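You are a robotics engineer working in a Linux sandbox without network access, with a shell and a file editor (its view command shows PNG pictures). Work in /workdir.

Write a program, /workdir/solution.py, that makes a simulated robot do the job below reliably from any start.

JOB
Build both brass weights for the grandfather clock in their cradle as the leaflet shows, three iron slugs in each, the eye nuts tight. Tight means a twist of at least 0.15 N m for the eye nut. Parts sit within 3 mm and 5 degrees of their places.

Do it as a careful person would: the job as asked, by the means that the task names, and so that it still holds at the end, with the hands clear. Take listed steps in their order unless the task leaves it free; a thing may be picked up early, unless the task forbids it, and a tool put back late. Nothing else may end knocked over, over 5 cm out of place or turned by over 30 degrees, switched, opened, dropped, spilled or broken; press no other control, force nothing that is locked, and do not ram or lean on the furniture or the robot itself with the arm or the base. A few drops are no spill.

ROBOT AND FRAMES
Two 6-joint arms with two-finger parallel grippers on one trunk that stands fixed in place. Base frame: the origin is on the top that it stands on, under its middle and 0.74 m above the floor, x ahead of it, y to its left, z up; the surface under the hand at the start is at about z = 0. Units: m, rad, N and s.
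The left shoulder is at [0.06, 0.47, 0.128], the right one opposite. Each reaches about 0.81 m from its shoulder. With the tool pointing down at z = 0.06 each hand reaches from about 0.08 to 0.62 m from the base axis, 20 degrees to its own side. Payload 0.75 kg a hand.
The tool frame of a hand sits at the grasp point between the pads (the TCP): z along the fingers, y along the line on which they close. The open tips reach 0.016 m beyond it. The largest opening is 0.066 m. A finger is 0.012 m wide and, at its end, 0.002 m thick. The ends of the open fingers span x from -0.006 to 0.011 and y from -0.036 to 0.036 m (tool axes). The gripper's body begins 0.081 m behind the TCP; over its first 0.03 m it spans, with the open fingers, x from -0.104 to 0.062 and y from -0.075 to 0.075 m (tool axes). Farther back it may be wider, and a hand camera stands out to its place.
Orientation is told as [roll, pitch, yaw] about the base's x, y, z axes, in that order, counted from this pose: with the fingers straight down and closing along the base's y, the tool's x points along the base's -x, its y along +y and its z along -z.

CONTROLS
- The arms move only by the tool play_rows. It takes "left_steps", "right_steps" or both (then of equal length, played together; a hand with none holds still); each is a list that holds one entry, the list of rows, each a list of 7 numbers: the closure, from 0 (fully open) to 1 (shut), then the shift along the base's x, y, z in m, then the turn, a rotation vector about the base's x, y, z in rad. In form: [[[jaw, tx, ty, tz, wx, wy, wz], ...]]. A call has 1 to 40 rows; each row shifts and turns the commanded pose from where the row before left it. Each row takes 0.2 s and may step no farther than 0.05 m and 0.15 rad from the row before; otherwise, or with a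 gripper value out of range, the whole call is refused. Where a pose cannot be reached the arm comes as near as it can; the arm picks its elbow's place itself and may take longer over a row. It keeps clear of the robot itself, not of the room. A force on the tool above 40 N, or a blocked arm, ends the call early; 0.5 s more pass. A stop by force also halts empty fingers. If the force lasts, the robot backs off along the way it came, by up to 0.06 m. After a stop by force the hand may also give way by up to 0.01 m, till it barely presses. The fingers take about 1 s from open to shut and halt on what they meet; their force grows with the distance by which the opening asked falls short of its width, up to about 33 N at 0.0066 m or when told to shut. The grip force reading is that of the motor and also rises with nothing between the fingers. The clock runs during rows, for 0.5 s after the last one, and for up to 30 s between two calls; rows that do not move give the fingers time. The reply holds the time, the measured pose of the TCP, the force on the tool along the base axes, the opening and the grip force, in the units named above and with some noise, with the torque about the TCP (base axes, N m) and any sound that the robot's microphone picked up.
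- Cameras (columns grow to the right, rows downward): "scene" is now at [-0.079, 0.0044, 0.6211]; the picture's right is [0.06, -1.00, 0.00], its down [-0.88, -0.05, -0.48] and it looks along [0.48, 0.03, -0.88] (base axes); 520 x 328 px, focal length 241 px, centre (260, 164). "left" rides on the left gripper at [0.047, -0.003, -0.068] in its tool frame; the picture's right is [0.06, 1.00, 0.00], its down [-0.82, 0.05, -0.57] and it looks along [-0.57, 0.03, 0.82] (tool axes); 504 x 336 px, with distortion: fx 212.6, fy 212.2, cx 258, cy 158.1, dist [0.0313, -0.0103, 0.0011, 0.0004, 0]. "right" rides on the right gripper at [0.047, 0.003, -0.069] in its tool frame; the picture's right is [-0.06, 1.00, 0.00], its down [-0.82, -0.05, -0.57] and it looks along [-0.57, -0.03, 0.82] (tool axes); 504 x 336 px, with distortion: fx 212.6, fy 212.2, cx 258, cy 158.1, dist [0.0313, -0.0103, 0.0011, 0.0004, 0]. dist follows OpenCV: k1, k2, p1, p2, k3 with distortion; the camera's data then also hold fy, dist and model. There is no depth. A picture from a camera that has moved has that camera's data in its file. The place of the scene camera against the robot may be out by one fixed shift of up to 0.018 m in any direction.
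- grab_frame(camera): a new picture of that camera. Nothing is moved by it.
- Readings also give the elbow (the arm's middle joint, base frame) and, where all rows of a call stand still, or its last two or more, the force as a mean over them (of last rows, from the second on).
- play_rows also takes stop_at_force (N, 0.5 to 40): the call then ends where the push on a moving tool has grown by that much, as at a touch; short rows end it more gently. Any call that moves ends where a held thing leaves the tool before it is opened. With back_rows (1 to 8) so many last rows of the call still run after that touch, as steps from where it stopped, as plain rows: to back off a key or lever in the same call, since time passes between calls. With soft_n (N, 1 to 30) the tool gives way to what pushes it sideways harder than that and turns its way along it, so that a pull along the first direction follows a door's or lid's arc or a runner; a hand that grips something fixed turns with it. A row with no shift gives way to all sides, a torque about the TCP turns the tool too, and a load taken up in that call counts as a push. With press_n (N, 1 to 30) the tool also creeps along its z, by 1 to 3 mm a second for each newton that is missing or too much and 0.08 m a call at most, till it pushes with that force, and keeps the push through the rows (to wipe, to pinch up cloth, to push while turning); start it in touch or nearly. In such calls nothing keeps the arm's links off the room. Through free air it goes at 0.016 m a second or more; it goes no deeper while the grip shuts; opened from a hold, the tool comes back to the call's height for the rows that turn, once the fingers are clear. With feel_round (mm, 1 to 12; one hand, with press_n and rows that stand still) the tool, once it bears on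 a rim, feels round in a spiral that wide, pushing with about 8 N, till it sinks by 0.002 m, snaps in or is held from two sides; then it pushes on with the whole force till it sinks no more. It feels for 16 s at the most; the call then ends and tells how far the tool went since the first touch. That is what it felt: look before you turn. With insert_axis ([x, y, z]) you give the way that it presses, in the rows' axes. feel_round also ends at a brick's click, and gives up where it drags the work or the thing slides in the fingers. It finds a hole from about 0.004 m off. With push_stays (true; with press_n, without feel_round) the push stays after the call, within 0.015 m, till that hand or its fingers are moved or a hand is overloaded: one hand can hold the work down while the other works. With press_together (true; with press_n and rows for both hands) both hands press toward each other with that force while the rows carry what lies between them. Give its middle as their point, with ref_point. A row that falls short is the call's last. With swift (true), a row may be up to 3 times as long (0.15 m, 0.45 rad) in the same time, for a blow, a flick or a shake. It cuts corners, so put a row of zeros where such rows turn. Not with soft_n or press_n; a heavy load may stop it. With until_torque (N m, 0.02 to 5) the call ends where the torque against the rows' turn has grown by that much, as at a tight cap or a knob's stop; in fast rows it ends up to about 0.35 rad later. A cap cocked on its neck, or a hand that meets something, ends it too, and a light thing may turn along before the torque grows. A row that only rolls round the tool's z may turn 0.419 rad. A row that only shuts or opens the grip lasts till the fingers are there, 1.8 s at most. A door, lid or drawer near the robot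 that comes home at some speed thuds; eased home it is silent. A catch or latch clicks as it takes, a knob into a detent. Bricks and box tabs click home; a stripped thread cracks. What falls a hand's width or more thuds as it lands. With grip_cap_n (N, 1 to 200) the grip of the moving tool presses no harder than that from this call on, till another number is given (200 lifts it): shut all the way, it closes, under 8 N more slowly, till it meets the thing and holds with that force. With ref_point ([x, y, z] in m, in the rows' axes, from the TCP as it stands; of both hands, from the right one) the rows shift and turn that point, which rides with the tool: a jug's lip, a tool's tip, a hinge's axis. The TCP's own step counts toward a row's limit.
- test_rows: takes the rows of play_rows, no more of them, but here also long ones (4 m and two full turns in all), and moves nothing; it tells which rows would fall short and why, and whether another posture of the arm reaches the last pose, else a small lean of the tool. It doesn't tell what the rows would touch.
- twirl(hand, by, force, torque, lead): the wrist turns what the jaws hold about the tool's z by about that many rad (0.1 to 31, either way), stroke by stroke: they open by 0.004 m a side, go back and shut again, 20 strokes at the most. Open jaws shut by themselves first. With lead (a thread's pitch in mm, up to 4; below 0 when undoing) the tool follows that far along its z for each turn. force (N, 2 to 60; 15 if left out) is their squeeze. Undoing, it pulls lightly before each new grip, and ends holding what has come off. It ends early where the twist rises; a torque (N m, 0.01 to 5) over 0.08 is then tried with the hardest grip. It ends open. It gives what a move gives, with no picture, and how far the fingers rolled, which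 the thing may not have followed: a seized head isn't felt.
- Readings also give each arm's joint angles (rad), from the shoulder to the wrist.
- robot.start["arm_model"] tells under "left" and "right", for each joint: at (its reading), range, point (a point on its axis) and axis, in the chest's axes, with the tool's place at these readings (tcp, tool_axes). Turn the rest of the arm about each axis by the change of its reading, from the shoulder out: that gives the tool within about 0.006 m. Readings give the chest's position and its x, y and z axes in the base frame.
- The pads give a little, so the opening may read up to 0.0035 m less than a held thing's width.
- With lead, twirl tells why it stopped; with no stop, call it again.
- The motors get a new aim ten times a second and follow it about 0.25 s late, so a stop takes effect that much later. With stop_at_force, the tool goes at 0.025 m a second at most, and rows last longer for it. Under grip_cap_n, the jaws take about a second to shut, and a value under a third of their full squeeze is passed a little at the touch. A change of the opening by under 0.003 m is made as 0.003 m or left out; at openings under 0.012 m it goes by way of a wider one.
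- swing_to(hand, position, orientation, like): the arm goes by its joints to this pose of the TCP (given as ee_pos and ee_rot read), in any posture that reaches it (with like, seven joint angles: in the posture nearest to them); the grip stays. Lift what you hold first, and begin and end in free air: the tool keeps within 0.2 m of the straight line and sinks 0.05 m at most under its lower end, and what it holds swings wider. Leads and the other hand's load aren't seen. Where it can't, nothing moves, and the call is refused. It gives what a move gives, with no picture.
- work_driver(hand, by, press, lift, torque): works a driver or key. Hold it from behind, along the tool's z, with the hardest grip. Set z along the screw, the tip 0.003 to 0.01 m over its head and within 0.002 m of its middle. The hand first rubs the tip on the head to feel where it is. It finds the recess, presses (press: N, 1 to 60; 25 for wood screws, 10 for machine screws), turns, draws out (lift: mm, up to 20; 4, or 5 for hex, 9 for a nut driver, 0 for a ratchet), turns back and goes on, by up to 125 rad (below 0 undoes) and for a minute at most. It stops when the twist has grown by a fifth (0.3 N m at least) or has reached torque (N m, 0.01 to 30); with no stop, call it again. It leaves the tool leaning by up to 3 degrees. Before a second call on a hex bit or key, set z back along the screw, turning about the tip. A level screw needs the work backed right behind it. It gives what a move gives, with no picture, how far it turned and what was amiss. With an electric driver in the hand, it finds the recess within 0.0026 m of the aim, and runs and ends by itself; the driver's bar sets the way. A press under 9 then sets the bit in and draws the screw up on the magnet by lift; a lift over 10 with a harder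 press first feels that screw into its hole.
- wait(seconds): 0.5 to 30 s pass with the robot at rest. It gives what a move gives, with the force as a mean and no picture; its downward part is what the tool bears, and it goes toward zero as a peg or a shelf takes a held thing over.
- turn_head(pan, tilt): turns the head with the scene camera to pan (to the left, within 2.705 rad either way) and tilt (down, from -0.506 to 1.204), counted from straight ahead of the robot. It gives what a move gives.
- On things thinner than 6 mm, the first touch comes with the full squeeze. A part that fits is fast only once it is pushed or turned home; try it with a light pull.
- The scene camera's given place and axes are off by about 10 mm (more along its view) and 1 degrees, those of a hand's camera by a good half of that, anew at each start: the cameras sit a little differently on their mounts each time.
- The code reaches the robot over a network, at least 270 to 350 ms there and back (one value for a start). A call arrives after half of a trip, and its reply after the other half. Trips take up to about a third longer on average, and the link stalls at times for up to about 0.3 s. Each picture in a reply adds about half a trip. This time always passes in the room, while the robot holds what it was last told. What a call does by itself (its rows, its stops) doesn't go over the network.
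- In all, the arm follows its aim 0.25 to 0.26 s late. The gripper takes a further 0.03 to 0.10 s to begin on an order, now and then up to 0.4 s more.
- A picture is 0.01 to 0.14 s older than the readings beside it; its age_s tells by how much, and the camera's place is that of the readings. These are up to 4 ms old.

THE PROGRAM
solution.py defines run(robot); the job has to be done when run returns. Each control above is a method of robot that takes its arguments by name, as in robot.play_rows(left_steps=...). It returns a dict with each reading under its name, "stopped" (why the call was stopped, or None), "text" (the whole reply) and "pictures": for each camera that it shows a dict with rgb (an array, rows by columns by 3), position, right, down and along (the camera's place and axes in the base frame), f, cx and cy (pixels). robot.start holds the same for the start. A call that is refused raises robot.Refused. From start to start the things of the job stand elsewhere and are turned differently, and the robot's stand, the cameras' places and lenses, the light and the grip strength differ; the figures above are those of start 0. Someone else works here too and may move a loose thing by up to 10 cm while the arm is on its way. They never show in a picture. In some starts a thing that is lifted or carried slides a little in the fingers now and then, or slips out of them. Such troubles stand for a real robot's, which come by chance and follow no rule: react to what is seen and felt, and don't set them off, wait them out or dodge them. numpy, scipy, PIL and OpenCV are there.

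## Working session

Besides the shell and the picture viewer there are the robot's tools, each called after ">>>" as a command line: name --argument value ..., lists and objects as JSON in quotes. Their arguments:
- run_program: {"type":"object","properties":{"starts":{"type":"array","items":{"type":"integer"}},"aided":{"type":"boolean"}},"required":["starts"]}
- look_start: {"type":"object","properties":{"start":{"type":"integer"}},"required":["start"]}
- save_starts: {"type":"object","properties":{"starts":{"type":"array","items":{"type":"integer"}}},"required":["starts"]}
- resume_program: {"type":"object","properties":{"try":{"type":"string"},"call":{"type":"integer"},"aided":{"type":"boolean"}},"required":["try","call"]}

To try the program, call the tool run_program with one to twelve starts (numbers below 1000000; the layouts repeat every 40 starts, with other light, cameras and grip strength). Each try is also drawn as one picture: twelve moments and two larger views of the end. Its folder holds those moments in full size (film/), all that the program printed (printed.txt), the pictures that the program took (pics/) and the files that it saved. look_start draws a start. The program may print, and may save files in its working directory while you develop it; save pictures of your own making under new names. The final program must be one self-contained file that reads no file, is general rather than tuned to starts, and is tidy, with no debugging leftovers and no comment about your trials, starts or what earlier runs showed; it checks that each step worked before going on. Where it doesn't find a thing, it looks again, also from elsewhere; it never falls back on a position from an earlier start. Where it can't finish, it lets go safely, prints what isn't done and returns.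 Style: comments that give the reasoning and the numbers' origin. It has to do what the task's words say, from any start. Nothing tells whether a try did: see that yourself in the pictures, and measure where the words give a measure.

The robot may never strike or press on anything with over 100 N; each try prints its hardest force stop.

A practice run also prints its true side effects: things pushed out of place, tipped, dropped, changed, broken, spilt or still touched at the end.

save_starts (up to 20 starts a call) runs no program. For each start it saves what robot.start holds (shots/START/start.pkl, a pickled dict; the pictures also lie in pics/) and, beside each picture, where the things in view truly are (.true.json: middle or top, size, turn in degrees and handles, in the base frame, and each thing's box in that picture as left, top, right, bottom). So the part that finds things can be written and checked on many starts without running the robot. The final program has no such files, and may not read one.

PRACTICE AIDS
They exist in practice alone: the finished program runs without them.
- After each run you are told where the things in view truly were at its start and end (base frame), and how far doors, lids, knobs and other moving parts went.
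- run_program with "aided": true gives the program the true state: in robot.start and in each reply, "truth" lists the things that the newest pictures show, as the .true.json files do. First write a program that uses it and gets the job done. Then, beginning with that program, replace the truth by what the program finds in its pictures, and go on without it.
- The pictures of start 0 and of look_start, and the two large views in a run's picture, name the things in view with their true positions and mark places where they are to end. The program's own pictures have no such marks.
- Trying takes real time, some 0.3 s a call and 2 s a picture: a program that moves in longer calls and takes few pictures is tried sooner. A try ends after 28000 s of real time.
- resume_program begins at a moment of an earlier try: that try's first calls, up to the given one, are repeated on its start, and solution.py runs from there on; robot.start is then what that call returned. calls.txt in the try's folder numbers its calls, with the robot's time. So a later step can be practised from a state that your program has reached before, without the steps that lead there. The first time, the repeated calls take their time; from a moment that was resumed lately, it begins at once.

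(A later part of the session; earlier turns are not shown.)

```bash
cd /workdir; cat dev/dmock.py; cat dev/pmock.py | head -90; cat src/20_shapes.py
```

```text
# offline planning mock in which a carried part ends up lying somewhere
import sys; ARGS=sys.argv[1:]
s=open('dev/pmock.py').read(); exec(s[:s.index("if __name__=='__main__':\n  for")])
MOST_SETBACKS=12
Job.examine=lambda j,i:False
WAYS={'spindle':[(33,.014),(100,.014),(100,.014)],'slug':[(90,.021),(0,.02),(90,.021)],'shell':[(90,.069)],'top':[(0,.01)],'nut':[(103,.018)]}
_p=Mock.play_rows
def play_rows(s,**kw):
    r=_p(s,**kw); k='left' if 'left_steps' in kw else 'right'; h=s.held[k]
    if h and not h[2] and h[0].kind==s.want and h[0].p[2]>0.03 and len(kw[k+'_steps'][0])>8 and s.rng.random()<0.6:
        t=h[0]; s.want=None; s.held[k]=None; s.op[k]=0; others=solids_of([o for o in s.fix+s.parts if o is not t])+MAST+ARM_BASES
        while True:
            a,u=WAYS[t.kind][s.rng.integers(len(WAYS[t.kind]))]; n=resting(t.kind,t.p*[1,1,0]+np.r_[s.rng.normal(0,.1,2),0],rad(a),u,s.rng.uniform(0,6.3))
            if min(gaps(c,np.zeros(1),others).min() for _,c in n.pieces())>0.001 and gaps(n.spheres()[:,:3],np.zeros(1),others).min()>.01: break
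        away = n.R[:, 2] @ (n.p * [1, 1, 0] - [0.06, np.copysign(0.47, n.p[1]), 0]) > 0
        if n.kind in ("slug", "shell") and n.R[2, 2] < 0.15 and away: n.p, n.R = n.along(n.height), n.R @ turn(0, np.pi)
        t.p,t.R=n.p,n.R; s.fell=n.copy(); _print('FELL',t.kind,a,n.middle[:2].round(2),'az %.0f'%np.degrees(bearing(n.R[:,2])),end=' '); return s.reply()
    return r
Mock.play_rows=play_rows
def search(j):
    j.scene.loose=[t.copy() for t in j.robot.parts if (gaps(t.middle[None],np.zeros(1),j.scene.cradle.solids()[:1])[0]>0.004 and t.p[2]<0.029 and min(norm((t.middle-j.scene.seat(i))[:2]) for i in (0,1))>0.01)]; j.scene.doubtful=[]
Job.search=search
if __name__=='__main__':
  for a in ARGS:
    kind,seed=a.split(':'); seed=int(seed); n=seed%40+(seed%40==18)
    m=Mock(n); m.want=kind; m.rng=np.random.default_rng(seed); t0=time.time(); _print(a,end=' ')
    try: run(m)
    except Exception: _print(traceback.format_exc()[-300:])
    _print(' cpu',int(time.time()-t0),'worst',m.worst[0],flush=True)
# planning-only mock: perfect arms, no pictures
exec(open('dev/load.py').read())
sys.path.insert(0,'.'); from tools_truth import things as tt
import os,traceback
src=open('dev/mock.py').read(); exec(src[src.index('def layout'):src.index("if __name__")])
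UNCARRIED=(0,0); FRICTION=FRICTION*0
for k in WEIGHT: WEIGHT[k]=0
def survey(self):
    for a in self.arms: a.swing([PARK])
    c=self.robot.fix[0].p; g=GRID
    self.scene=Scene([t.copy() for t in self.robot.fix],[t.copy() for t in self.robot.parts],(g[...,0]>-.2)&(g[...,0]<c[0]+.45)&(np.abs(g[...,1])<.7))
Job.survey=survey
class V:
    def shows(s,*a): return False
Job.view=lambda j,a:V()
Job.locate=lambda *a,**k:None
Job.measure=lambda j,a,v,r=():r
find_seated=lambda v,k,p:Thing(k,p)
def search(j):
    j.scene.loose=[t.copy() for t in j.robot.parts if gaps(t.middle[None],np.zeros(1),j.scene.cradle.solids()[:1])[0]>0.004 and t.p[2]<0.028]; j.scene.doubtful=[]
Job.search=search
boss_yaw=lambda v,t:RANDOM.uniform(-.78,.78)
Job.tighten_=Job.tighten
def tighten(j,i):
    arm,lo=j.screwing_pose(i,j.slack_nuts[i]); j.park(arm.other); p,R=arm.pose(lo); j.go(arm,lo-0.04/norm((p-arm.shoulder)[:2])*np.eye(6)[1]); _print('tilt %.0f'%np.degrees(np.arccos(-R[2,2])),end=';'); del j.slack_nuts[i]
Job.tighten=tighten
if hasattr(Job,'inspect'): Job.inspect=lambda j:None
Mock.pic=lambda s,k:(lambda p,R:dict(position=p+R@s.mount[0],**dict(zip(('right','down','along'),(R@s.mount[1]).T))))(*s.pose[k])
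NOWAY=[0]
_r=Scene.route
def route(s,a,g):
    w=_r(s,a,g); NOWAY[0]+=w is None; return w
Scene.route=route
MOST_SETBACKS=4
for name in ('relay','drag'):
    def wrapf(f,name=name):
        def g(self,*a):
            r=f(self,*a)
            if r: print('%s %s@%d'%(name[0],a[0].kind[:3],min(self.scene.steps)),end=';')
            return r
        return g
    setattr(Job,name,wrapf(getattr(Job,name)))
Job.report=lambda j:print(' ->',j.scene.steps,end='')
_print=print
def print(*a,**k):
    k.setdefault('end',' | '); _print(*[str(x).replace('Trying again, as ','T:') for x in a],**k)
if __name__=='__main__':
  for n in map(int,sys.argv[1:]):
    if layout(n) is None or len(layout(n)[1])<14: _print(n,'incomplete'); continue
    t0=time.time(); m=Mock(n); print('L',n,end=' '); NOWAY[0]=0
    try: run(m)
    except Exception: _print(traceback.format_exc()[-200:])
    _print('  clock',int(m.clock),'cpu',int(time.time()-t0),'noway',NOWAY[0],'worst',m.worst[0],flush=True)


# -------------------------------------------------------------------- shapes
# Sizes were measured in close pictures. A thing is made of convex pieces, each
# with its material and its corners; the origin is in the middle of its foot.
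MARKS = ("hole", "face")  # these pieces have no body, and are only seen from above


def lathe(*rims, corners=40):
    """Corners of a turned piece, from its rims (radius, height)."""
    ring = heading((np.arange(corners) + 0.5) * 2 * np.pi / corners)
    return np.vstack([r * ring + z * UP for r, z in rims])


def block(width, length, low, high, y=0.0):
    return np.array([(i * width / 2, y + j * length / 2, z)
                     for i in (-1, 1) for j in (-1, 1) for z in (low, high)])


SOCKET_OFFSET = 0.06  # each socket from the cradle's middle, along its length
CRADLE_TOP = 0.024
RING_MIDDLE, RING_RADIUS, WIRE_RADIUS = 0.0275, 0.0114, 0.0022
EYE = lathe(*[(RING_RADIUS + WIRE_RADIUS * np.cos(a), WIRE_RADIUS * np.sin(a))
              for a in rad([-75, -38, 0, 38, 75])], corners=28) @ turn(1, np.pi / 2) + RING_MIDDLE * UP
PIECES = {
    "spindle": [("brass", block(0.014, 0.014, 0, 0.014)),
                ("brass", lathe((0.028, 0.0145), (0.028, 0.019), (0.0262, 0.0225))),
                ("steel", lathe((0.0025, 0.023), (0.0025, 0.175), corners=16))],
    "slug": [("iron", lathe((0.022, 0), (0.024, 0.002), (0.024, 0.04), (0.022, 0.042))),
             ("face", lathe((0.024, 0.04), (0.022, 0.042)))],
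    "shell": [("brass", lathe((0.0274, 0), (0.0274, 0.138)))],
    "top": [("brass", lathe((0.024, 0), (0.028, 0.0075), (0.028, 0.013), (0.012, 0.015))),
            ("hole", lathe((0.0033, 0.0155), corners=16))],
    "nut": [("brass", lathe((0.0103, 0), (0.0103, 0.003), (0.007, 0.016))), ("brass", EYE)],
    "cradle": [("wood", block(0.083, 0.229, 0, CRADLE_TOP))]
    + [("hole", block(0.015, 0.015, CRADLE_TOP, CRADLE_TOP, y)) for y in (-SOCKET_OFFSET, SOCKET_OFFSET)],
    "board": [("wood", block(0.072, 0.170, 0, 0.018))],
    "leaflet": [("paper", block(0.193, 0.42, 0, 0.265))],
}
WEIGHT = {"spindle": 1.2, "slug": 5.7, "shell": 1.2, "top": 1.5, "nut": 0.4}  # N
WIDTH = {"spindle": 0.005, "slug": 0.048, "shell": 0.055, "top": 0.056, "nut": 0.02}  # where it is gripped
# The leaflet's steps: what goes on, and how high its foot ends above the table.
STEPS = [("spindle", 0.010), ("slug", 0.033), ("slug", 0.075), ("slug", 0.117),
         ("shell", 0.029), ("top", 0.161), ("nut", 0.176)]
LAST_STEP = {kind: step for step, (kind, _) in enumerate(STEPS)}
ROD_TIP = 0.185
FULL_OPENING = 0.066
EMPTY = 0.001  # the most that shut fingers read with nothing between them
FINGERTIP = 0.016  # beyond the TCP
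PAD_MIDDLE = 0.003  # beside the TCP, along the tool's x


def stack_pieces(steps):
    """What shows of a weight after so many steps. The boss is in its socket,
    the shell hides the slugs, and the eye may face any way."""
    eye = lathe((0.0145, 0.015), (0.0145, 0.048))
    pieces = [(material, (eye if corners is EYE else corners) + height * UP)
              for kind, height in STEPS[:steps] for material, corners in PIECES[kind]
              if material not in MARKS and (kind != "slug" or steps < 5)][1:]
    _, rod = pieces.pop(1)
    covered = max(corners[:, 2].max() for _, corners in pieces)
    return pieces + [("steel", np.maximum(rod, [-1, -1, covered]))] * int(covered < ROD_TIP)


PIECES |= {f"stack {steps}": stack_pieces(steps) for steps in range(1, len(STEPS) + 1)}


class Solid:
    """A box, or a cylinder along its own z, given by its half sizes."""

    def __init__(self, centre, half, R=np.eye(3), cylinder=False):
        self.centre, self.half = np.array(centre, float), np.array(half, float)
        self.R, self.cylinder = R, cylinder

    def distance(self, points):
        local = np.abs((points - self.centre) @ self.R)
        if self.cylinder:
            local[..., 0] = np.hypot(local[..., 0], local[..., 1])
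            local[..., 1] = 0
        over = local - self.half
        x, y, z = over[..., 0], over[..., 1], over[..., 2]
        outside = np.maximum(x, 0)**2 + np.maximum(y, 0)**2 + np.maximum(z, 0)**2
        return np.sqrt(outside) + np.minimum(np.maximum(np.maximum(x, y), z), 0)


def post(x, y, radius, height, R=np.eye(3)):
    return Solid(np.array([x, y, 0]) + R[:, 2] * height / 2, (radius, radius, height / 2), R, True)


TABLE = Solid((0, 0, -0.1), (2, 2, 0.1))
# The camera mast leans back from the origin to the head at (-0.08, 0, 0.62).
MAST = [post(0, 0, 0.055, 0.03), post(0, 0, 0.035, 0.72, turn(1, -0.128))]
# The robot stops short of its own arm bases, so those are drawn generously on their plates.
ARM_BASES = [post(0.06, y, r, h) for y in (-0.47, 0.47) for r, h in ((0.085, 0.17), (0.106, 0.014))]


class Thing:
    """Something on the table, with the place and the axes of its foot."""

    def __init__(self, kind, p, R=np.eye(3)):
        self.kind, self.p, self.R = kind, np.array(p, float), R
        self.yaw_known = False  # of a nut's eye, or of a spindle's square boss, which its disc hides

    @property
    def upright(self):
        return self.R[2, 2] > 0.97

    @property
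    def height(self):
        return max(corners[:, 2].max() for _, corners in PIECES[self.kind])

    @property
    def lowest(self):
        return min(corners[:, 2].min() for _, corners in self.pieces())

    @property
    def middle(self):
        return self.along(self.height / 2)

    def along(self, height):
        return self.p + self.R[:, 2] * height

    def pieces(self):
        return [(material, self.p + corners @ self.R.T) for material, corners in PIECES[self.kind]]

    def solids(self):
        solids = []
        for material, corners in PIECES[self.kind]:
            low, high = corners.min(0), corners.max(0)
            if material not in MARKS:
                solids.append(Solid(self.p + self.R @ (low + high) / 2, (high - low) / 2, self.R,
                                    cylinder=len(corners) > 8 and corners is not EYE))
        return solids

    def spheres(self):
        """Spheres (x, y, z, radius) that cover a part."""
        rows = []
        for solid in self.solids():
            n = int(solid.half[2] / 0.0125) + 1
            for z in solid.half[2] * ((2 * np.arange(n) + 1) / n - 1):
                rows.append([*(solid.centre + self.R[:, 2] * z),
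                             np.hypot(solid.half[1], solid.half[2] / n)])
        return np.array(rows)

    def carried_by(self, p, R):
        """A copy, taken from the frame with origin p and axes R into the world."""
        thing = Thing(self.kind, p + R @ self.p, R @ self.R)
        thing.yaw_known = self.yaw_known
        return thing

    def seen_from(self, p, R):
        return self.carried_by(-p @ R, R.T)

    def copy(self):
        return self.carried_by(np.zeros(3), np.eye(3))


def solids_of(things):
    return [solid for thing in things for solid in thing.solids()]


def top_of(things):
    return max([corners[:, 2].max() for thing in things for _, corners in thing.pieces()], default=0.0)


def hand_spheres(opening):
    """Spheres in the tool frame: the wedge-shaped fingers first, then the rail,
    the camera, the finger motor and the wrist."""
    rows = []
    for z in (0.013, 0.006, -0.003, -0.014, -0.028, -0.045, -0.065):
        r = min(0.003 + 0.18 * (0.016 - z), 0.0135)
        rows += [(PAD_MIDDLE + i * r, j * (opening / 2 + r), z, 1.15 * r)
                 for i in (-1, 1) for j in (-1, 1)]
    rows += [(0, y, -0.092, 0.026) for y in (-0.054, -0.02, 0.02, 0.054)]
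    rows += [(0.052, 0, -0.076, 0.013), (0.04, 0, -0.10, 0.02)]
    rows += [(x, y, -0.119, 0.024) for x in (-0.068, -0.091) for y in (-0.012, 0.012)]
    rows += [(0, 0, z, 0.037) for z in (-0.125, -0.16, -0.195)]
    return np.array(rows)


FINGER_SPHERES = 28
HAND_SPHERES = len(hand_spheres(0))


def gaps(centres, radii, solids):
    """Distance of each sphere from the nearest solid, exact up to 0.06 m."""
    best = np.full(centres.shape[:-1], 1.0)
    x, y, z = np.moveaxis(centres, -1, 0).copy()
    for solid in solids:
        box = np.abs(solid.R) @ solid.half + 0.06 + radii.max()
        near = ((np.abs(x - solid.centre[0]) < box[0]) & (np.abs(y - solid.centre[1]) < box[1])
                & (z - solid.centre[2] < box[2]))
        if near.any():
            best[near] = np.minimum(best[near], solid.distance(centres[near]))
    return best - radii
```

```bash
cd /workdir; cat dev/load.py | head -70; echo ------; cat dev/ev_sup.py | head -50; echo -----; cat dev/hooks.py | head -120
```

```text
import sys,glob,pickle,time
for f in sorted(glob.glob('/workdir/src/*.py')): exec(compile(open(f).read(),f,'exec'))
np.set_printoptions(precision=4,suppress=True,linewidth=220)
class Fake:
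    def __init__(s,start): s.start=start
    def swing_to(s,**kw): return s.start
def load(d):
    L=pickle.load(open(d+'/log.pkl','rb')); rob=Fake(L['start']); arms={s:Arm(rob,s) for s in('left','right')}
    for e in L['pics']:
        e['P']['rgb']=cv2.imdecode(e['P']['png'],1); a=arms[e['side']]
        eye,axes=camera_pose(e['P']); R=axes@a.mount[1].T; e['read']=inverse(eye-R@a.mount[0]-a.shoulder,R); e['arm']=a
    return L,arms
def truths(pics):
    T=[]
    for e in pics:
        for t in e['truth'] or []:
            if not any(o['name']==t['name'] and norm(np.array(o['centre'])-t['centre'])<0.005 for o in T): T.append(t)
    return T
KIND={'weight spindle':'spindle','iron slug':'slug','brass shell':'shell','brass top':'top','eye nut':'nut'}
def tile(ims,cols,name,scale=1):
    h=max(m.shape[0] for m in ims); w=max(m.shape[1] for m in ims); W=np.zeros(((len(ims)+cols-1)//cols*h,cols*w,3),np.uint8)
    for i,m in enumerate(ims): W[i//cols*h:i//cols*h+m.shape[0],i%cols*w:i%cols*w+m.shape[1]]=m if m.ndim==3 else m[...,None]
    cv2.imwrite('/workdir/pics/'+name+'.png',cv2.resize(W[...,::-1],None,fx=scale,fy=scale,interpolation=cv2.INTER_AREA if scale<1 else cv2.INTER_CUBIC))
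def views_of(L,arms,n=24):
    for s,a in arms.items(): a.lens=Lens([e['P'] for e in L['pics'][:n] if e['side']==s])
    return [View(e['arm'],e['P'],e['read']) for e in L['pics'][:n]]
def true_thing(t):
    k=KIND.get(t['name']) or {'parts board':'board','leaflet':'leaflet'}[t['name']]; c=np.array(t['centre']); y=rad(t['yaw'])
    if k in('board','leaflet'): return Thing(k,c*[1,1,0],turn(2,y+np.pi/2))
    R=turn(2,y)@turn(0,rad(t['tilt']))
    if k=='nut': R=R@turn(2,np.pi/2)
    th=Thing(k,c,R); th.p=c-R[:,2]*th.height/2
    if t['tilt']==0 and abs(th.p[2])<0.002: th.p[2]=0
    return th
def draw(v,things,s=1,reach=0):
    m=cv2.resize(v.rgb,None,fx=s,fy=s,interpolation=cv2.INTER_CUBIC)
    for t in things:
        for mat,X,n in v.outline(t):
            uv=v.project(X)
            if reach: d,w=v.edges(mat,X,n,reach)
            for i,u in enumerate(uv):
                cv2.circle(m,tuple(np.int32(((u+.5)*s-.5)*16)),8,(255,0,255),-1,cv2.LINE_AA,4)
                if reach and w[i]>0.3: cv2.circle(m,tuple(np.int32(((u+n[i]*d[i]+.5)*s-.5)*16)),8,(0,255,255),-1,cv2.LINE_AA,4)
    return m[::-1,::-1].copy()
def classes(v):
    M=v.maps; m=np.zeros(v.rgb.shape)
    for k,c in (('table',(0,.45,0)),('brass',(1,1,0)),('wood',(.8,.2,0)),('iron',(.3,.4,1))): m+=M[k][...,None]*np.array(c)
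    m[M['free']==0]=70
    return np.clip(m,0,255).astype(np.uint8)[::-1,::-1].copy()
def true_calibration(L,arms,V,rough=True):
    if rough: align_landmarks(V,list(arms.values()))
    T=[true_thing(t) for t in truths(L['pics'][:len(V)])]; T=[t for t in T if t.kind in('slug','shell','top') or t.kind=='spindle' and t.upright]
    P=[t.p.copy() for t in T]
    fit(V,T,(9,7,5,4),spread=np.array([.01,.01,0,0,0,0]),calibrate=True)
    for r in ((6,4),(3,),(2,2)):
        for t,p in zip(T,P): t.p=p.copy()
        fit(V,T,r,spread=np.array([.0002,.0002,0,0,0,0]),calibrate=True)
    return T
def unpack(x):
    if not x: return None
    t=Thing(*x[:3]); t.yaw_known=x[3]; return t
def open_run(d,like=None):
    d=d if d.startswith('runs') else 'runs/'+d
    L=pickle.load(open(d+'/log.pkl','rb')); C=L['checks'][min(L['checks'])]; arms={}
    for side,c in zip(('left','right'),C['arms']):
        a=Arm.__new__(Arm); a.side=side; a.shoulder=np.array([.06,.47 if side=='left' else -.47,.128]); a.errors=c['errors']; a.mount=c['mount']; a.reply=c['reply']; a.held=None; a.jaw=0
        a.lens=Lens.__new__(Lens); a.lens.table=c['table']; a.lens.free=np.unpackbits(c['free'])[:336*504].reshape(336,504)>0; arms[side]=a
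    arms['left'].other,arms['right'].other=arms['right'],arms['left']
    def view(n,screens=None):
        e=L['pics'][n]; P=dict(e['P']); P['rgb']=cv2.imdecode(P['png'],1); a=arms[e['side']]
------
exec(open('dev/load.py').read())
ims=[]
lim=float(sys.argv[1])
for d in sys.argv[2:]:
    L=open_run(d)
    for e in L['events']:
        if e[0] in('locate','measure','in_place'):
            V=L['views'](e[1]); t=unpack(e[2])
            c,s=support(V,t)
            if s<lim:
                for v in V:
                    cc,ss=support([v],t)
                    if ss<lim and len(ims)<36:
                        print(d,e[0],t.kind,v.number,round(cc),round(ss,2),'level',v.level)
                        ims+=[crop(v,[t],t.middle,(60,50),2,2),crop(v,[t],t.middle,(60,50),2,img=classes(v))]
tile(ims,6,'dbg')
-----


# ---- dev only
import pickle, time, traceback, sys
np.set_printoptions(precision=4, suppress=True, linewidth=220)
DIAG = open('diag.txt', 'w')
class Recorder:
    def __init__(s, robot):
        s.robot, s.start, s.Refused = robot, robot.start, robot.Refused
        s.last = robot.start; s.n = 0; s.pics = []; s.truth = robot.start.get('truth'); s.tag = ''; s.events = []; s.checks = {}; s.moves = []; s.extra = {}
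    def __getattr__(s, name):
        def call(**kw):
            r = getattr(s.robot, name)(**kw); s.n += 1
            if r.get('truth') is not None: s.truth = r['truth']
            if name == 'grab_frame':
                P = dict(r['pictures'][kw['camera']]); P['png'] = cv2.imencode('.png', P.pop('rgb'))[1]
                s.pics.append(dict(side=kw['camera'], P=P, call=s.n, tag=s.tag, truth=r.get('truth')))
            else:
                s.last = r
                if r.get('stopped'): diag('STOP', r['stopped'][:150])
                t = r.get('text', '')
                for line in t.split('\n'):
                    if any(w in line for w in ('sound', 'thud', 'click', 'crack', 'short')): diag('TEXT', line[:160])
            return r
        return call
    def save(s):
        st = {k: v for k, v in s.start.items() if k != 'pictures'}
        st['pictures'] = {c: {k: v for k, v in P.items() if k != 'rgb'} for c, P in s.start.get('pictures', {}).items()}
        pickle.dump(dict(start=st, pics=s.pics, events=s.events, checks=s.checks, moves=s.moves, **s.extra), open('log.pkl', 'wb'))
REC = None
def diag(*a): print(REC.n, int(REC.last.get('clock', 0)), *a, file=DIAG, flush=True)
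def mm(v): return np.round(np.asarray(v) * 1000, 1).tolist()
_KIND = {'weight spindle': 'spindle', 'iron slug': 'slug', 'brass shell': 'shell', 'brass top': 'top', 'eye nut': 'nut'}
def versus(t, views):
    c = [x for v in views for x in REC.pics[v.number]['truth'] or [] if _KIND.get(x['name']) == t.kind]
    if not c: return ''
    x = min(c[::-1], key=lambda x: norm(np.array(x['centre']) - t.middle))
    return 'err %s tilt %.1f/%s yaw %.1f/%s' % (mm(t.middle - x['centre']), np.degrees(np.arccos(min(1, t.R[2, 2]))), x['tilt'], np.degrees(bearing(t.R[:, 0])), x['yaw'])
def pack(t): return t and (t.kind, t.p.copy(), t.R.copy(), t.yaw_known)
def unpack(x):
    if not x: return None
    t = Thing(*x[:3]); t.yaw_known = x[3]; return t
def packv(views): return [(v.number, v.screens) for v in views]
def hook(owner, name):
    def deco(f):
        old = getattr(owner, name) if owner else globals()[name]
        def new(*a, **k): return f(old, *a, **k)
        setattr(owner, name, new) if owner else globals().__setitem__(name, new)
    return deco
@hook(Job, 'view')
def _(old, job, arm):
    v = old(job, arm); v.number = len(REC.pics) - 1; return v
@hook(None, 'support')
def _(old, views, t):
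    r = old(views, t); fn = sys._getframe(3).f_code.co_name if sys._getframe(2).f_code.co_name == 'new' else sys._getframe(2).f_code.co_name
    if fn in ("measure", "locate", "find_seated"):
        diag('  ', fn, t.kind, mm(t.p), 'sup %.0f %.2f' % r, 'pics', [v.number for v in views], versus(t, views)); REC.events.append((fn, packv(views), pack(t)))
    return r
@hook(Job, 'measure')
def _(old, job, arm, views, references=()):
    before = arm.held.copy(); REC.events.append(('before', packv(views), pack(before.carried_by(*arm.pose())), arm.pose(), [pack(t) for t in references]))
    r = old(job, arm, views, references)
    diag('   in hand moved', mm(arm.held.middle - before.middle), np.degrees(to_rotvec(arm.held.R @ before.R.T)).round(1), 'refs', [mm(a.along(a.height) - b.along(b.height)) for a, b in zip(r, references)]); return r
@hook(None, 'fit_held')
def _(old, views, *a):
    r = old(views, *a); diag('   measure', r[1].kind, mm(r[1].p), 'share %.2f' % r[0], 'pics', [v.number for v in views], versus(r[1], views)); REC.events.append(('measure', packv(views), pack(r[1]))); return r
@hook(None, 'boss_yaw')
def _(old, views, t):
    REC.events.append(('boss', packv(views), pack(t))); y = old(views, t); u = t.copy(); u.R = u.R @ turn(2, y); diag('   boss', versus(u, views)); return y
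@hook(Arm, 'lower')
def _(old, arm, p, R, *a, **k):
    n = REC.n; arm.trace = []; t0 = arm.trailing(); left = old(arm, p, R, *a, **k); e = arm.pose()[0] - p
    diag('   lower', arm.side, 'give %.2f' % (1000 * arm.give()), 'left', mm(left), 'err', mm(e), 'calls', REC.n - n, ' '.join('%.1f:%.1f,%.1f/%.0f' % (*(1000 * (x - p))[[2, 0, 1]], 1000 * (t - t0)) for x, t in arm.trace)); arm.trace = None; return left
@hook(Arm, 'glide')
def _(old, arm, *a, **k):
    old(arm, *a, **k)
    if getattr(arm, 'trace', None) is not None: arm.trace.append((arm.pose()[0], arm.trailing()))
@hook(Arm, 'play')
def _(old, arm, rows, **k):
    r = old(arm, rows, **k); REC.moves.append((REC.n, arm.side, arm.command.copy(), arm.goal.copy(), arm.q, arm.held and arm.held.kind, arm.jaw, float(arm.reading('opening')), np.r_[arm.reading('ft_force'), arm.reading('wrist_torque')])); return r
@hook(Arm, 'roll')
def _(old, arm, angle, **k):
    r = old(arm, angle, **k); diag('   roll %.2f q6 %.2f twist %.2f open %.4f' % (angle, arm.q[5], arm.twist(), arm.reading('opening')), mm(arm.pose()[0] - arm.pose(arm.goal)[0])); return r
def _tell(name):
    @hook(Job, name)
    def _(old, job, *a):
        diag(name.upper(), *[getattr(x, 'side', None) or (x.kind + str(mm(x.p)) if isinstance(x, Thing) else x if isinstance(x, int) else '') for x in a])
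        try: return old(job, *a)
        except Trouble as e: diag('TROUBLE', e); raise
for _n in ("examine", "pick", "put_on", 'relay', 'drag', 'search', 'set_aside', 'tighten', 'recover', 'find_boss'): _tell(_n)
@hook(Job, 'release')
def _(old, job, arm):
    h = arm.held; diag('   release', h.kind, 'finger tilt %.0f' % np.degrees(np.arccos(-h.R[2, 2])), 'open', float(arm.reading('opening')), 'q', arm.q.round(2)); return old(job, arm)
def checkpoint(job):
    s = job.scene
    REC.checks[REC.n] = dict(fix=[pack(t) for t in s.fixtures], loose=[pack(t) for t in s.loose], steps=list(s.steps), ground=s.ground, slack={i: pack(t) for i, t in job.slack_nuts.items()},
        arms=[dict(held=pack(a.held), table=a.lens.table, free=np.packbits(a.lens.free), **{k: copy.deepcopy(getattr(a, k)) for k in ('errors', 'jaw', 'mount', 'way_out', 'command', 'goal', 'trim', 'sliding', 'trail')},
                   reply={k: v for k, v in a.reply.items() if k not in ('pictures', 'text', 'truth', 'arm_model')}) for a in job.arms])
    diag('CHECKPOINT', s.steps)
for _n in ('advance', 'tighten'):
    @hook(Job, _n)
    def _(old, job, *a): checkpoint(job); return old(job, *a)
def restore(robot, C):
    job = Job.__new__(Job); job.robot = robot; job.arms = []
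    for side, d in zip(('left', 'right'), C['arms']):
        a = Arm.__new__(Arm); a.robot, a.side, a.shoulder = robot, side, np.array([0.06, 0.47 if side == 'left' else -0.47, 0.128])
        for k in ('errors', 'jaw', 'mount', 'way_out', 'command', 'goal', 'trim', 'sliding', 'reply'): setattr(a, k, d[k])
        a.trail = d.get('trail', [PARK]); a.held = unpack(d['held']); a.lens = Lens.__new__(Lens); a.lens.table = d['table']; a.lens.free = np.unpackbits(d['free'])[:336 * 504].reshape(336, 504) > 0; job.arms.append(a)
    job.arms[0].other, job.arms[1].other = job.arms[::-1]
    job.scene = Scene([unpack(t) for t in C['fix']], [unpack(t) for t in C['loose']], np.ones(GRID.shape[:2], bool)); job.scene.ground = C['ground']
    for i in (0, 1): job.scene.set_steps(i, C['steps'][i])
    job.slack_nuts = {i: unpack(t) for i, t in C['slack'].items()}; job.last_seen = np.zeros(3); job.setbacks = 0
    return job
@hook(Job, 'survey')
def _(old, job):
    old(job); s = job.scene; T = [x for e in REC.pics for x in e['truth'] or []]
    diag('SURVEY', len(s.loose), 'missing', s.missing(), 'cradle', mm(s.cradle.p), 'cpu %.0f' % time.process_time())
    if T: diag('   errs', [(t.kind, mm(min((t.middle - x['centre'] for x in T if _KIND.get(x['name']) == t.kind), key=norm, default=0))) for t in s.loose])
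RESUME = None
_run = run
```

```bash
cd /workdir; cat src/50_find.py
```

```text
# ------------------------------------------------------- fitting and finding
# How far a thing may be from where it is thought to be: shifts, then turns.
ON_TABLE = np.array([0.02, 0.02, 0, 0, 0, 0.5])


def fit(views, things, reaches, spread=ON_TABLE, axes=np.eye(3), pointing=0.001, calibrate=False):
    """Move things until their outlines lie on the edges in the pictures, by
    robust Gauss-Newton steps. Each camera may also point wrong by a little
    (rad); with calibrate, the errors of the arms are fitted as well. A spread
    and its axes are given for all things or for each. Gives what remains of
    each spread."""
    arms = list(dict.fromkeys(view.arm for view in views)) if calibrate else []
    spread, axes = np.broadcast_to(spread, (len(things), 6)), np.broadcast_to(axes, (len(things), 3, 3))
    scale = np.concatenate([spread.ravel(), np.repeat(np.broadcast_to(pointing, len(views)), 3)]
                           + [ERROR_SPREAD] * len(arms))
    first_view, first_arm = spread.size, spread.size + 3 * len(views)
    state = np.zeros(len(scale))
    for k, arm in enumerate(arms):
        state[first_arm + 17 * k:][:17] = arm.errors / ERROR_SPREAD
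    sensitivities = [view.sensitivity() for view in views] if calibrate else []
    for reach in reaches:
        blocks = []
        for v, view in enumerate(views):
            for t, thing in enumerate(things):
                if norm(thing.middle - view.eye) > 0.6:
                    continue
                for material, points, normals in view.outline(thing):
                    miss, strength = view.edges(material, points, normals, reach)
                    moved = view.project(points[:, None] + 1e-5 * np.eye(4, 3))
                    rate = np.nan_to_num(((moved[:, :3] - moved[:, 3:]) * normals[:, None]).sum(-1) / 1e-5)
                    camera = -np.c_[rate, np.cross(points - view.eye, rate)]
                    rows = np.c_[rate @ axes[t], np.cross(points - thing.middle, rate) @ axes[t], camera[:, 3:]]
                    index = np.r_[6 * t:6 * t + 6, first_view + 3 * v:first_view + 3 * v + 3]
                    if calibrate:
                        rows = np.c_[rows, camera @ sensitivities[v]]
                        index = np.r_[index, first_arm + 17 * arms.index(view.arm) + np.arange(17)]
                    blocks.append((index, rows * scale[index], miss, strength))
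        step = np.zeros(len(scale))
        for width in (reach, reach / 2, reach / 4):
            matrix, vector = np.eye(len(scale)), -state
            for index, rows, miss, strength in blocks:
                weighted = rows.T * (strength / (1 + ((miss - rows @ step[index]) / width)**2))
                matrix[np.ix_(index, index)] += weighted @ rows
                vector[index] += weighted @ miss
            step = np.linalg.solve(matrix, vector)
        state = state + step
        for thing, frame, motion in zip(things, axes, (step * scale)[:first_view].reshape(-1, 6)):
            twist = from_rotvec(frame @ motion[3:])
            thing.p = thing.middle + frame @ motion[:3] + twist @ (thing.p - thing.middle)
            thing.R = twist @ thing.R
        for k, arm in enumerate(arms):
            arm.errors = (state * scale)[first_arm + 17 * k:][:17]
        for view, twist in zip(views, (state * scale)[first_view:first_arm].reshape(-1, 3)):
            view.eye, view.axes = view.arm.camera(view.read)
            view.axes = from_rotvec(twist) @ view.axes
    return (np.sqrt(np.diag(np.linalg.inv(matrix))) * scale)[:first_view].reshape(-1, 6)


def landmarks(view):
    """Slugs, discs and nuts that stand free on the green in a picture: a class
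    number, the height of their middle, and the ray to it."""
    found = []
    for material in ("iron", "brass"):
        mask = cv2.morphologyEx(np.uint8(view.maps[material] > 127), cv2.MORPH_CLOSE, np.ones((5, 5)))
        mask = cv2.morphologyEx(mask, cv2.MORPH_OPEN, np.ones((3, 3)))
        for contour in cv2.findContours(mask, cv2.RETR_EXTERNAL, cv2.CHAIN_APPROX_NONE)[0]:
            hull = cv2.convexHull(contour)
            moments = cv2.moments(hull)
            if moments["m00"] < 60:
                continue
            middle = np.array([moments["m10"], moments["m01"]]) / moments["m00"]
            around = contour[:, 0] + 5 * unit(contour[:, 0] - middle)
            ray = view.rays(middle)[0]
            down = -(view.axes @ ray)[2]
            if down < 0.45 or view.looks("free", around).mean() < 0.95 or view.looks("table", around).mean() < 0.5:
                continue
            area = moments["m00"] * ray[2]**3 * ((view.eye[2] - 0.015) / down / view.focal[0])**2
            if material == "iron" and 0.0012 < area < 0.004:
                found.append((0, 0.021, *ray))
            elif material == "brass" and 0.0012 < area < 0.0036:
                found.append((1, 0.014, *ray))
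            elif material == "brass" and 0.0003 < area < 0.0012:
                found.append((2, 0.007, *ray))
    return np.array(found).reshape(-1, 5)


def align_landmarks(views, arms):
    """Rough calibration: change the arms' errors until each landmark falls on
    one spot of the table from all views. Marks of one class attract each other
    within a width that shrinks from the errors' size to a few millimetres.
    Gives the share of the marks that have found a partner."""
    marks = [landmarks(view) for view in views]
    sensitivities = [view.sensitivity() * ERROR_SPREAD for view in views]
    source = np.repeat(np.arange(len(views)), [len(m) for m in marks])
    kind = np.concatenate(marks)[:, 0]
    related = (kind[:, None] == kind) & (source[:, None] != source)
    for width in np.geomspace(0.035, 0.004, 24):
        spots, rates = [], []
        for view, mark, sensitivity in zip(views, marks, sensitivities):
            rays = mark[:, 2:] @ view.axes.T
            reach = rays * ((mark[:, 1] - view.eye[2]) / rays[:, 2])[:, None]
            moved = sensitivity[:3].T + np.cross(sensitivity[3:].T, reach[:, None])
            rate = np.zeros((len(mark), len(arms), 17, 2))
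            rate[:, arms.index(view.arm)] = moved[..., :2] - moved[..., 2:] * (rays[:, :2] / rays[:, 2:])[:, None]
            spots.append((view.eye + reach)[:, :2])
            rates.append(rate.reshape(len(mark), 17 * len(arms), 2))
        spots, rates = np.concatenate(spots), np.concatenate(rates)
        pull = related * np.exp(-((spots[:, None] - spots)**2).sum(-1) / (2 * width**2))
        weight = pull / (pull.sum(1, keepdims=True) + 0.1)
        laplacian = (np.diag((weight + weight.T).sum(1)) - weight - weight.T) / width**2
        state = np.concatenate([arm.errors / ERROR_SPREAD for arm in arms])
        matrix = np.eye(len(state)) + sum(rates[..., i].T @ laplacian @ rates[..., i] for i in (0, 1))
        vector = state + sum(rates[..., i].T @ laplacian @ spots[:, i] for i in (0, 1))
        for arm, errors in zip(arms, (state - np.linalg.solve(matrix, vector)).reshape(-1, 17)):
            arm.errors = errors * ERROR_SPREAD
        for view in views:
            view.eye, view.axes = view.arm.camera(view.read)
    return (pull.max(1) > 0.5).mean()


def support(views, thing):
    """How well the pictures bear a thing out: a count of the outline points
    that lie on an edge less those that speak against it, and the same as a
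    share. Points that something else hides count for nothing on the table, and
    a little against a thing that is aloft, where no table can show instead.
    Any long line may pass for a rod, so a rod cannot raise the share."""
    tally = np.zeros((2, 2))  # for and against, of the body and of a rod
    for view in views:
        if norm(thing.middle - view.eye) < 0.6:
            for material, points, normals in view.outline(thing):
                miss, strength = view.edges(material, points, normals, 2)
                hit = strength * np.exp(-(miss / 1.6)**4)
                uv, high = view.project(points), aloft(points)
                # The outer 0.006 m of a slug's flank mirror the table.
                depth = np.maximum(view.pixels(0.006 * (material == "iron"), points), 2.5)
                wrong = view.looks("table", uv - depth[:, None] * normals)
                if material != "steel":
                    wrong = wrong + 0.5 * (1 - high) * view.looks(material, uv + 2.5 * normals)
                wrong = np.maximum(wrong, 0.3 * high * (hit < 0.1))
                tally[int(material == "steel")] += hit.sum(), (wrong * (1 - hit)).sum()
    good, bad = np.cumsum(tally, 0).T
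    return good[1] - bad[1], ((good - bad) / (good + bad + 5)).min()


CELL = 0.004
GRID = np.dstack([*np.meshgrid(np.arange(-0.3, 0.9, CELL), np.arange(-0.75, 0.75, CELL), indexing="ij"),
                  np.zeros((300, 375))])


def plan_of(views, height):
    """A level slice through the scene: for each material, the share of the
    views that show it at each cell. A view in which something else is in the
    way counts for little."""
    votes = {name: np.zeros(GRID.shape[:2]) for name in ("table", "brass", "iron", "wood", "free")}
    for view in views:
        uv = view.project(GRID + height * UP)
        near = norm(GRID - view.eye, axis=-1) < min(0.65, 3 * view.eye[2])
        for name in votes:
            votes[name] += near * view.looks(name, uv)
    free, table = votes.pop("free"), votes["table"]
    plan = {name: count / (0.8 * (count + table * (name != "table")) + 0.2 * free + 0.3)
            for name, count in votes.items()}
    return plan | {"seen": free}


def find_block(kind, inside, around, yaws):
    """The best place for a block's footprint: on 'inside', within 'around'."""
    half = PIECES[kind][0][1].max(0)
    offsets = np.dstack(np.mgrid[-70:71, -70:71]) * CELL
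    best = -np.inf, None
    for yaw in yaws:
        over = (np.abs(offsets @ turn(2, yaw)[:2, :2]) - half[:2]).max(-1)
        body, border = over < 0, (over > 0.004) & (over < 0.024)
        score = (cv2.filter2D(inside, -1, body / body.sum(), borderType=cv2.BORDER_CONSTANT)
                 + cv2.filter2D(around, -1, border / border.sum(), borderType=cv2.BORDER_CONSTANT))
        if score.max() > best[0]:
            best = score.max(), Thing(kind, GRID.reshape(-1, 3)[score.argmax()], turn(2, yaw))
    return best


def find_fixtures(views):
    """The cradle, the parts board and the leaflet, or None. The two wooden
    blocks look much alike, so each is tried as the one that is found first."""
    plan, options = plan_of(views, 0.02), []
    for kinds in (("cradle", "board"), ("board", "cradle")):
        wood, blocks = plan["wood"], {}
        for kind in kinds:
            yaws = np.arange(-30, 31, 5) if kind == "cradle" else np.arange(-90, 90, 6)
            blocks[kind] = find_block(kind, wood, plan["table"] - plan["wood"], rad(yaws))[1]
            fit(views, [blocks[kind]], (7, 5, 3, 2))
            wood = wood - 2 * (blocks[kind].solids()[0].distance(GRID) < 0.01)
        options.append([blocks["cradle"], blocks["board"]])
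    fixtures = max(options, key=lambda blocks: sum(support(views, thing)[0] for thing in blocks))
    if support(views, fixtures[0])[1] < 0.6 or support(views, fixtures[1])[1] < 0.3:
        return None
    # The leaflet stands behind the cradle, on the one large patch where no
    # view shows table.
    table = ramp(plan_of(views, 0.0)["table"], 0.1, 0.4)
    ahead = GRID[..., 0] - fixtures[0].p[0]
    zone = (ahead > 0.05) & (ahead < 0.45) & (np.abs(GRID[..., 1]) < 0.5)
    score, leaflet = find_block("leaflet", zone * (1 - table), table, rad(np.arange(-20, 21, 2)))
    return fixtures + [leaflet] if score >= 1 else None


# How parts come to rest: the tilt of their axis, how far up it the middle of
# what touches the ground is, and the headings worth trying. The usual ways come
# first, then those of a part that has tipped over, then those of a part that
# leans on something, where the fit may change its tilt and height as well.
ANY_WAY = np.array([0.02, 0.02, 0.01, 0.2, 0.2, 0.5])
RESTING = [(ON_TABLE, [("slug", 0, 0.02, [0]), ("shell", 0, 0.01, [0]), ("top", 0, 0.01, [0]),
                       ("spindle", 0, 0.018, [0]), ("nut", 103, 0.018, range(0, 360, 30))]),
           (ON_TABLE, [("spindle", 33, 0.014, range(0, 360, 15)), ("spindle", 100, 0.014, range(0, 360, 12)),
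                       ("slug", 90, 0.021, range(0, 180, 30)), ("shell", 90, 0.069, range(0, 180, 15)),
                       ("nut", 0, 0.01, range(0, 180, 45))]),
           (ANY_WAY, [("spindle", 16, 0.016, range(0, 360, 45)), ("spindle", 50, 0.014, range(0, 360, 20)),
                      ("spindle", 72, 0.014, range(0, 360, 15)), ("spindle", 88, 0.014, range(0, 360, 15)),
                      ("slug", 25, 0.02, range(0, 360, 60)), ("top", 25, 0.01, range(0, 360, 60)),
                      ("shell", 75, 0.069, range(0, 360, 20)), ("nut", 75, 0.018, range(0, 360, 45))])]


def resting(kind, spot, tilt, up_axis, azimuth):
    thing = Thing(kind, np.zeros(3), turn(2, azimuth) @ turn(1, tilt))
    thing.p = spot - up_axis * thing.R[:, 2] * [1, 1, 0] - thing.lowest * UP
    return thing


def identify(views, spot, material, area):
    """The part that best explains a patch of brass or iron, or None. A less
    usual way to rest has to be clearly better."""
    views = sorted((view for view in views if view.shows(spot, 0.6)), key=lambda view: norm(view.eye - spot))[:8]
    best, count, share = None, 0, 0
    for spread, ways in RESTING:
        guesses = [resting(kind, spot, rad(tilt), up_axis, rad(azimuth))
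                   for kind, tilt, up_axis, azimuths in ways for azimuth in azimuths
                   if PIECES[kind][0][0] == material and (area < 0.0016 if kind == "nut" else area > 0.0007)]
        for guess in guesses:
            fit(views, [guess], (6, 4), spread, pointing=0.0003)
        to_beat = 1.2 * count
        for guess in sorted(guesses, key=lambda guess: -support(views, guess)[0])[:3]:
            fit(views, [guess], (4, 3, 2), spread, pointing=0.0003)
            if support(views, guess)[0] > max(count, to_beat) and guess.lowest > -0.004:
                best, (count, share) = guess, support(views, guess)
        if share > 0.75 and best.kind != "top":  # which a leaning spindle's disc passes for
            break
    if share <= 0.45 or count <= 15 + 2 * len(views):
        return None
    # Either end of a lying slug or shell may become its top; the one toward the arm is easier to take.
    away = best.R[:, 2] @ (best.p * [1, 1, 0] - [0.06, np.copysign(0.47, best.p[1]), 0]) > 0
    if best.kind in ("slug", "shell") and best.R[2, 2] < 0.15 and away:
        best.p, best.R = best.along(best.height), best.R @ turn(0, np.pi)
    best.yaw_known = best.kind == "nut"
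    return best


def find_parts(views, known, blocks=()):
    """All parts on the table, or on one of these blocks, that the views show,
    but for the known things."""
    ground = GRID.copy()
    for thing in blocks:
        ground[thing.solids()[0].distance(GRID) < 0.002, 2] = thing.height
    points, parts = ground + 0.011 * UP, []
    plan = plan_of(views, points[..., 2:])
    solids = solids_of(thing for thing in known if thing not in blocks) + MAST
    clear = gaps(points, np.zeros(1), solids + [post(0.06, y, 0.09, 0.1) for y in (-0.47, 0.47)]) > 0.002
    clear &= (plan["seen"] > 1.5) & (ndimage.uniform_filter(plan["table"] + (ground[..., 2] > 0), 30) > 0.25)
    for material in ("brass", "iron"):
        patches = ndimage.binary_fill_holes(clear & (plan[material] > 0.5))
        while True:
            density = ndimage.gaussian_filter(patches * 1.0, 0.014 / CELL)
            if density.max() < 0.12:
                break
            labels, _ = ndimage.label(patches)
            peak = np.unravel_index((density * patches).argmax(), density.shape)
            patch = labels == labels[peak]
            near = patch & (norm(GRID - GRID[peak], axis=-1) < 0.04)
            level = ground[peak] * UP
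            part = identify(views, GRID[near].mean(0) + level, material, near.sum() * CELL**2)
            if part is None and patch.sum() > 1.3 * near.sum():
                part = identify(views, GRID[patch].mean(0) + level, material, patch.sum() * CELL**2)
            if part is not None and gaps(part.spheres()[:, :3], np.zeros(1), solids).min() > 0.004:
                parts.append(part)
                solids += part.solids()
                patches &= gaps(points, np.zeros(1), part.solids()) > 0.008
            patches &= ~near | (norm(GRID - GRID[peak], axis=-1) > 0.03)
    return parts


def calibrate(views, fixtures, parts):
    """Fine calibration on the cradle, the board and the standing parts. From
    afar the thin brass discs show only their bright face, so their height is
    left a little free."""
    things = fixtures[:2] + [part for part in parts if part.upright]
    spread = [ON_TABLE + 0.002 * np.eye(6)[2] * (thing.kind in ("top", "spindle")) for thing in things]
    fit(views, things, (6, 4, 3, 2, 2), spread, calibrate=True)
    for part in parts:
        part.p[2] *= not part.upright


def fit_held(views, held, p, R, references):
    """Fit a part in a hand at the pose (p, R) together with things that stand
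    near it; the last view is from that hand. The pads fix the part along the
    tool's y, but it may have slid and swivelled between them, so the fit starts
    from several guesses. Gives the share of its support, the part and the things."""
    cocking = 0.1 if held.kind == "nut" else 0.02
    spread = [(0.004, 0.0007, 0.004, cocking, 0.08, cocking)]
    spread += [(0.0012, 0.0012, 0.0008, 0, 0, 0) if thing.kind == "cradle"
               else (0.0012, 0.0012, 0.0008, 0.006, 0.006, 0) for thing in references]
    axes = [R] + [np.eye(3)] * len(references)
    pointing = np.array([0.005] * (len(views) - 1) + [0.0015])

    def attempt(slide, swivel):
        part = held.carried_by(p, R @ turn(1, rad(swivel)))
        part.p = part.p - slide * UP
        things = [part] + [thing.copy() for thing in references]
        for view in views:
            view.eye, view.axes = view.arm.camera(view.read)
        fit(views, things, (7, 5, 4, 3, 2, 2), spread, axes, pointing)
        return *support(views, part), part, things[1:]

    guesses = [(slide, swivel) for slide in (0, 0.005, 0.01) for swivel in (0, -5, 5, -12, 12, -20, 20)]
    counts = [attempt(*guess)[0] for guess in guesses]
    return attempt(*guesses[np.argmax(np.array(counts) >= max(counts) - 0.05 * abs(max(counts)))])[1:]


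def find_seated(views, kind, place):
    """A part that the pictures show upright within 0.004 m of a place, or None."""
    parts = [Thing(kind, place, turn(2, yaw)) for yaw in rad(np.arange(0, 180, 20 if kind == "nut" else 180))]
    for part in parts:
        fit(views, [part], (4, 3, 2), (0.0015, 0.0015, 0.003, 0.02, 0.02, 0.2 * (kind == "nut")))
    part = max(parts, key=lambda part: support(views, part)[0])
    count, share = support(views, part)
    return part if count > 8 and share > 0.45 and norm(part.p - place) < 0.004 else None


def boss_yaw(views, spindle):
    """How far a spindle's square boss is turned from its present axes: the yaw
    at which its upright corners best account for the steps in these side views."""
    yaws, across = rad(np.arange(0, 90)), np.arange(-0.013, 0.0131, 0.0002)
    scores = np.zeros(len(yaws))
    for view in views:
        eye = (view.eye - spindle.p) @ spindle.R
        side = heading(bearing(eye) + np.pi / 2)
        grid = across[:, None] * side + np.linspace(0.002, 0.009, 8)[:, None, None] * UP
        strip = sample(view.rgb, view.project(spindle.p + grid @ spindle.R.T)).astype(np.float32)
        step = np.sqrt(norm(ndimage.gaussian_filter1d(strip.mean(0), 2, axis=0, order=1), axis=1))
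        faces = heading(yaws[:, None] + np.arange(4) * np.pi / 2)
        corners = 0.007 * (faces + np.roll(faces, 1, 1))
        facing = faces @ eye > 0.007
        places = corners @ side / (1 - corners @ eye / (eye @ eye))
        places[~(facing | np.roll(facing, 1, 1))] = 1
        # The spindle may appear up to a millimetre beside its place in each view.
        shifts = np.arange(-0.0012, 0.0013, 0.0002)
        miss = np.abs(across - places[..., None, None] - shifts[:, None]).min(1)
        match = np.exp(-(miss / 0.0005)**2) @ (step / step.mean() - 1)
        scores += (match - (shifts / 0.001)**2).max(1)
    return yaws[ndimage.gaussian_filter1d(scores, 1.5, mode="wrap").argmax()]
```

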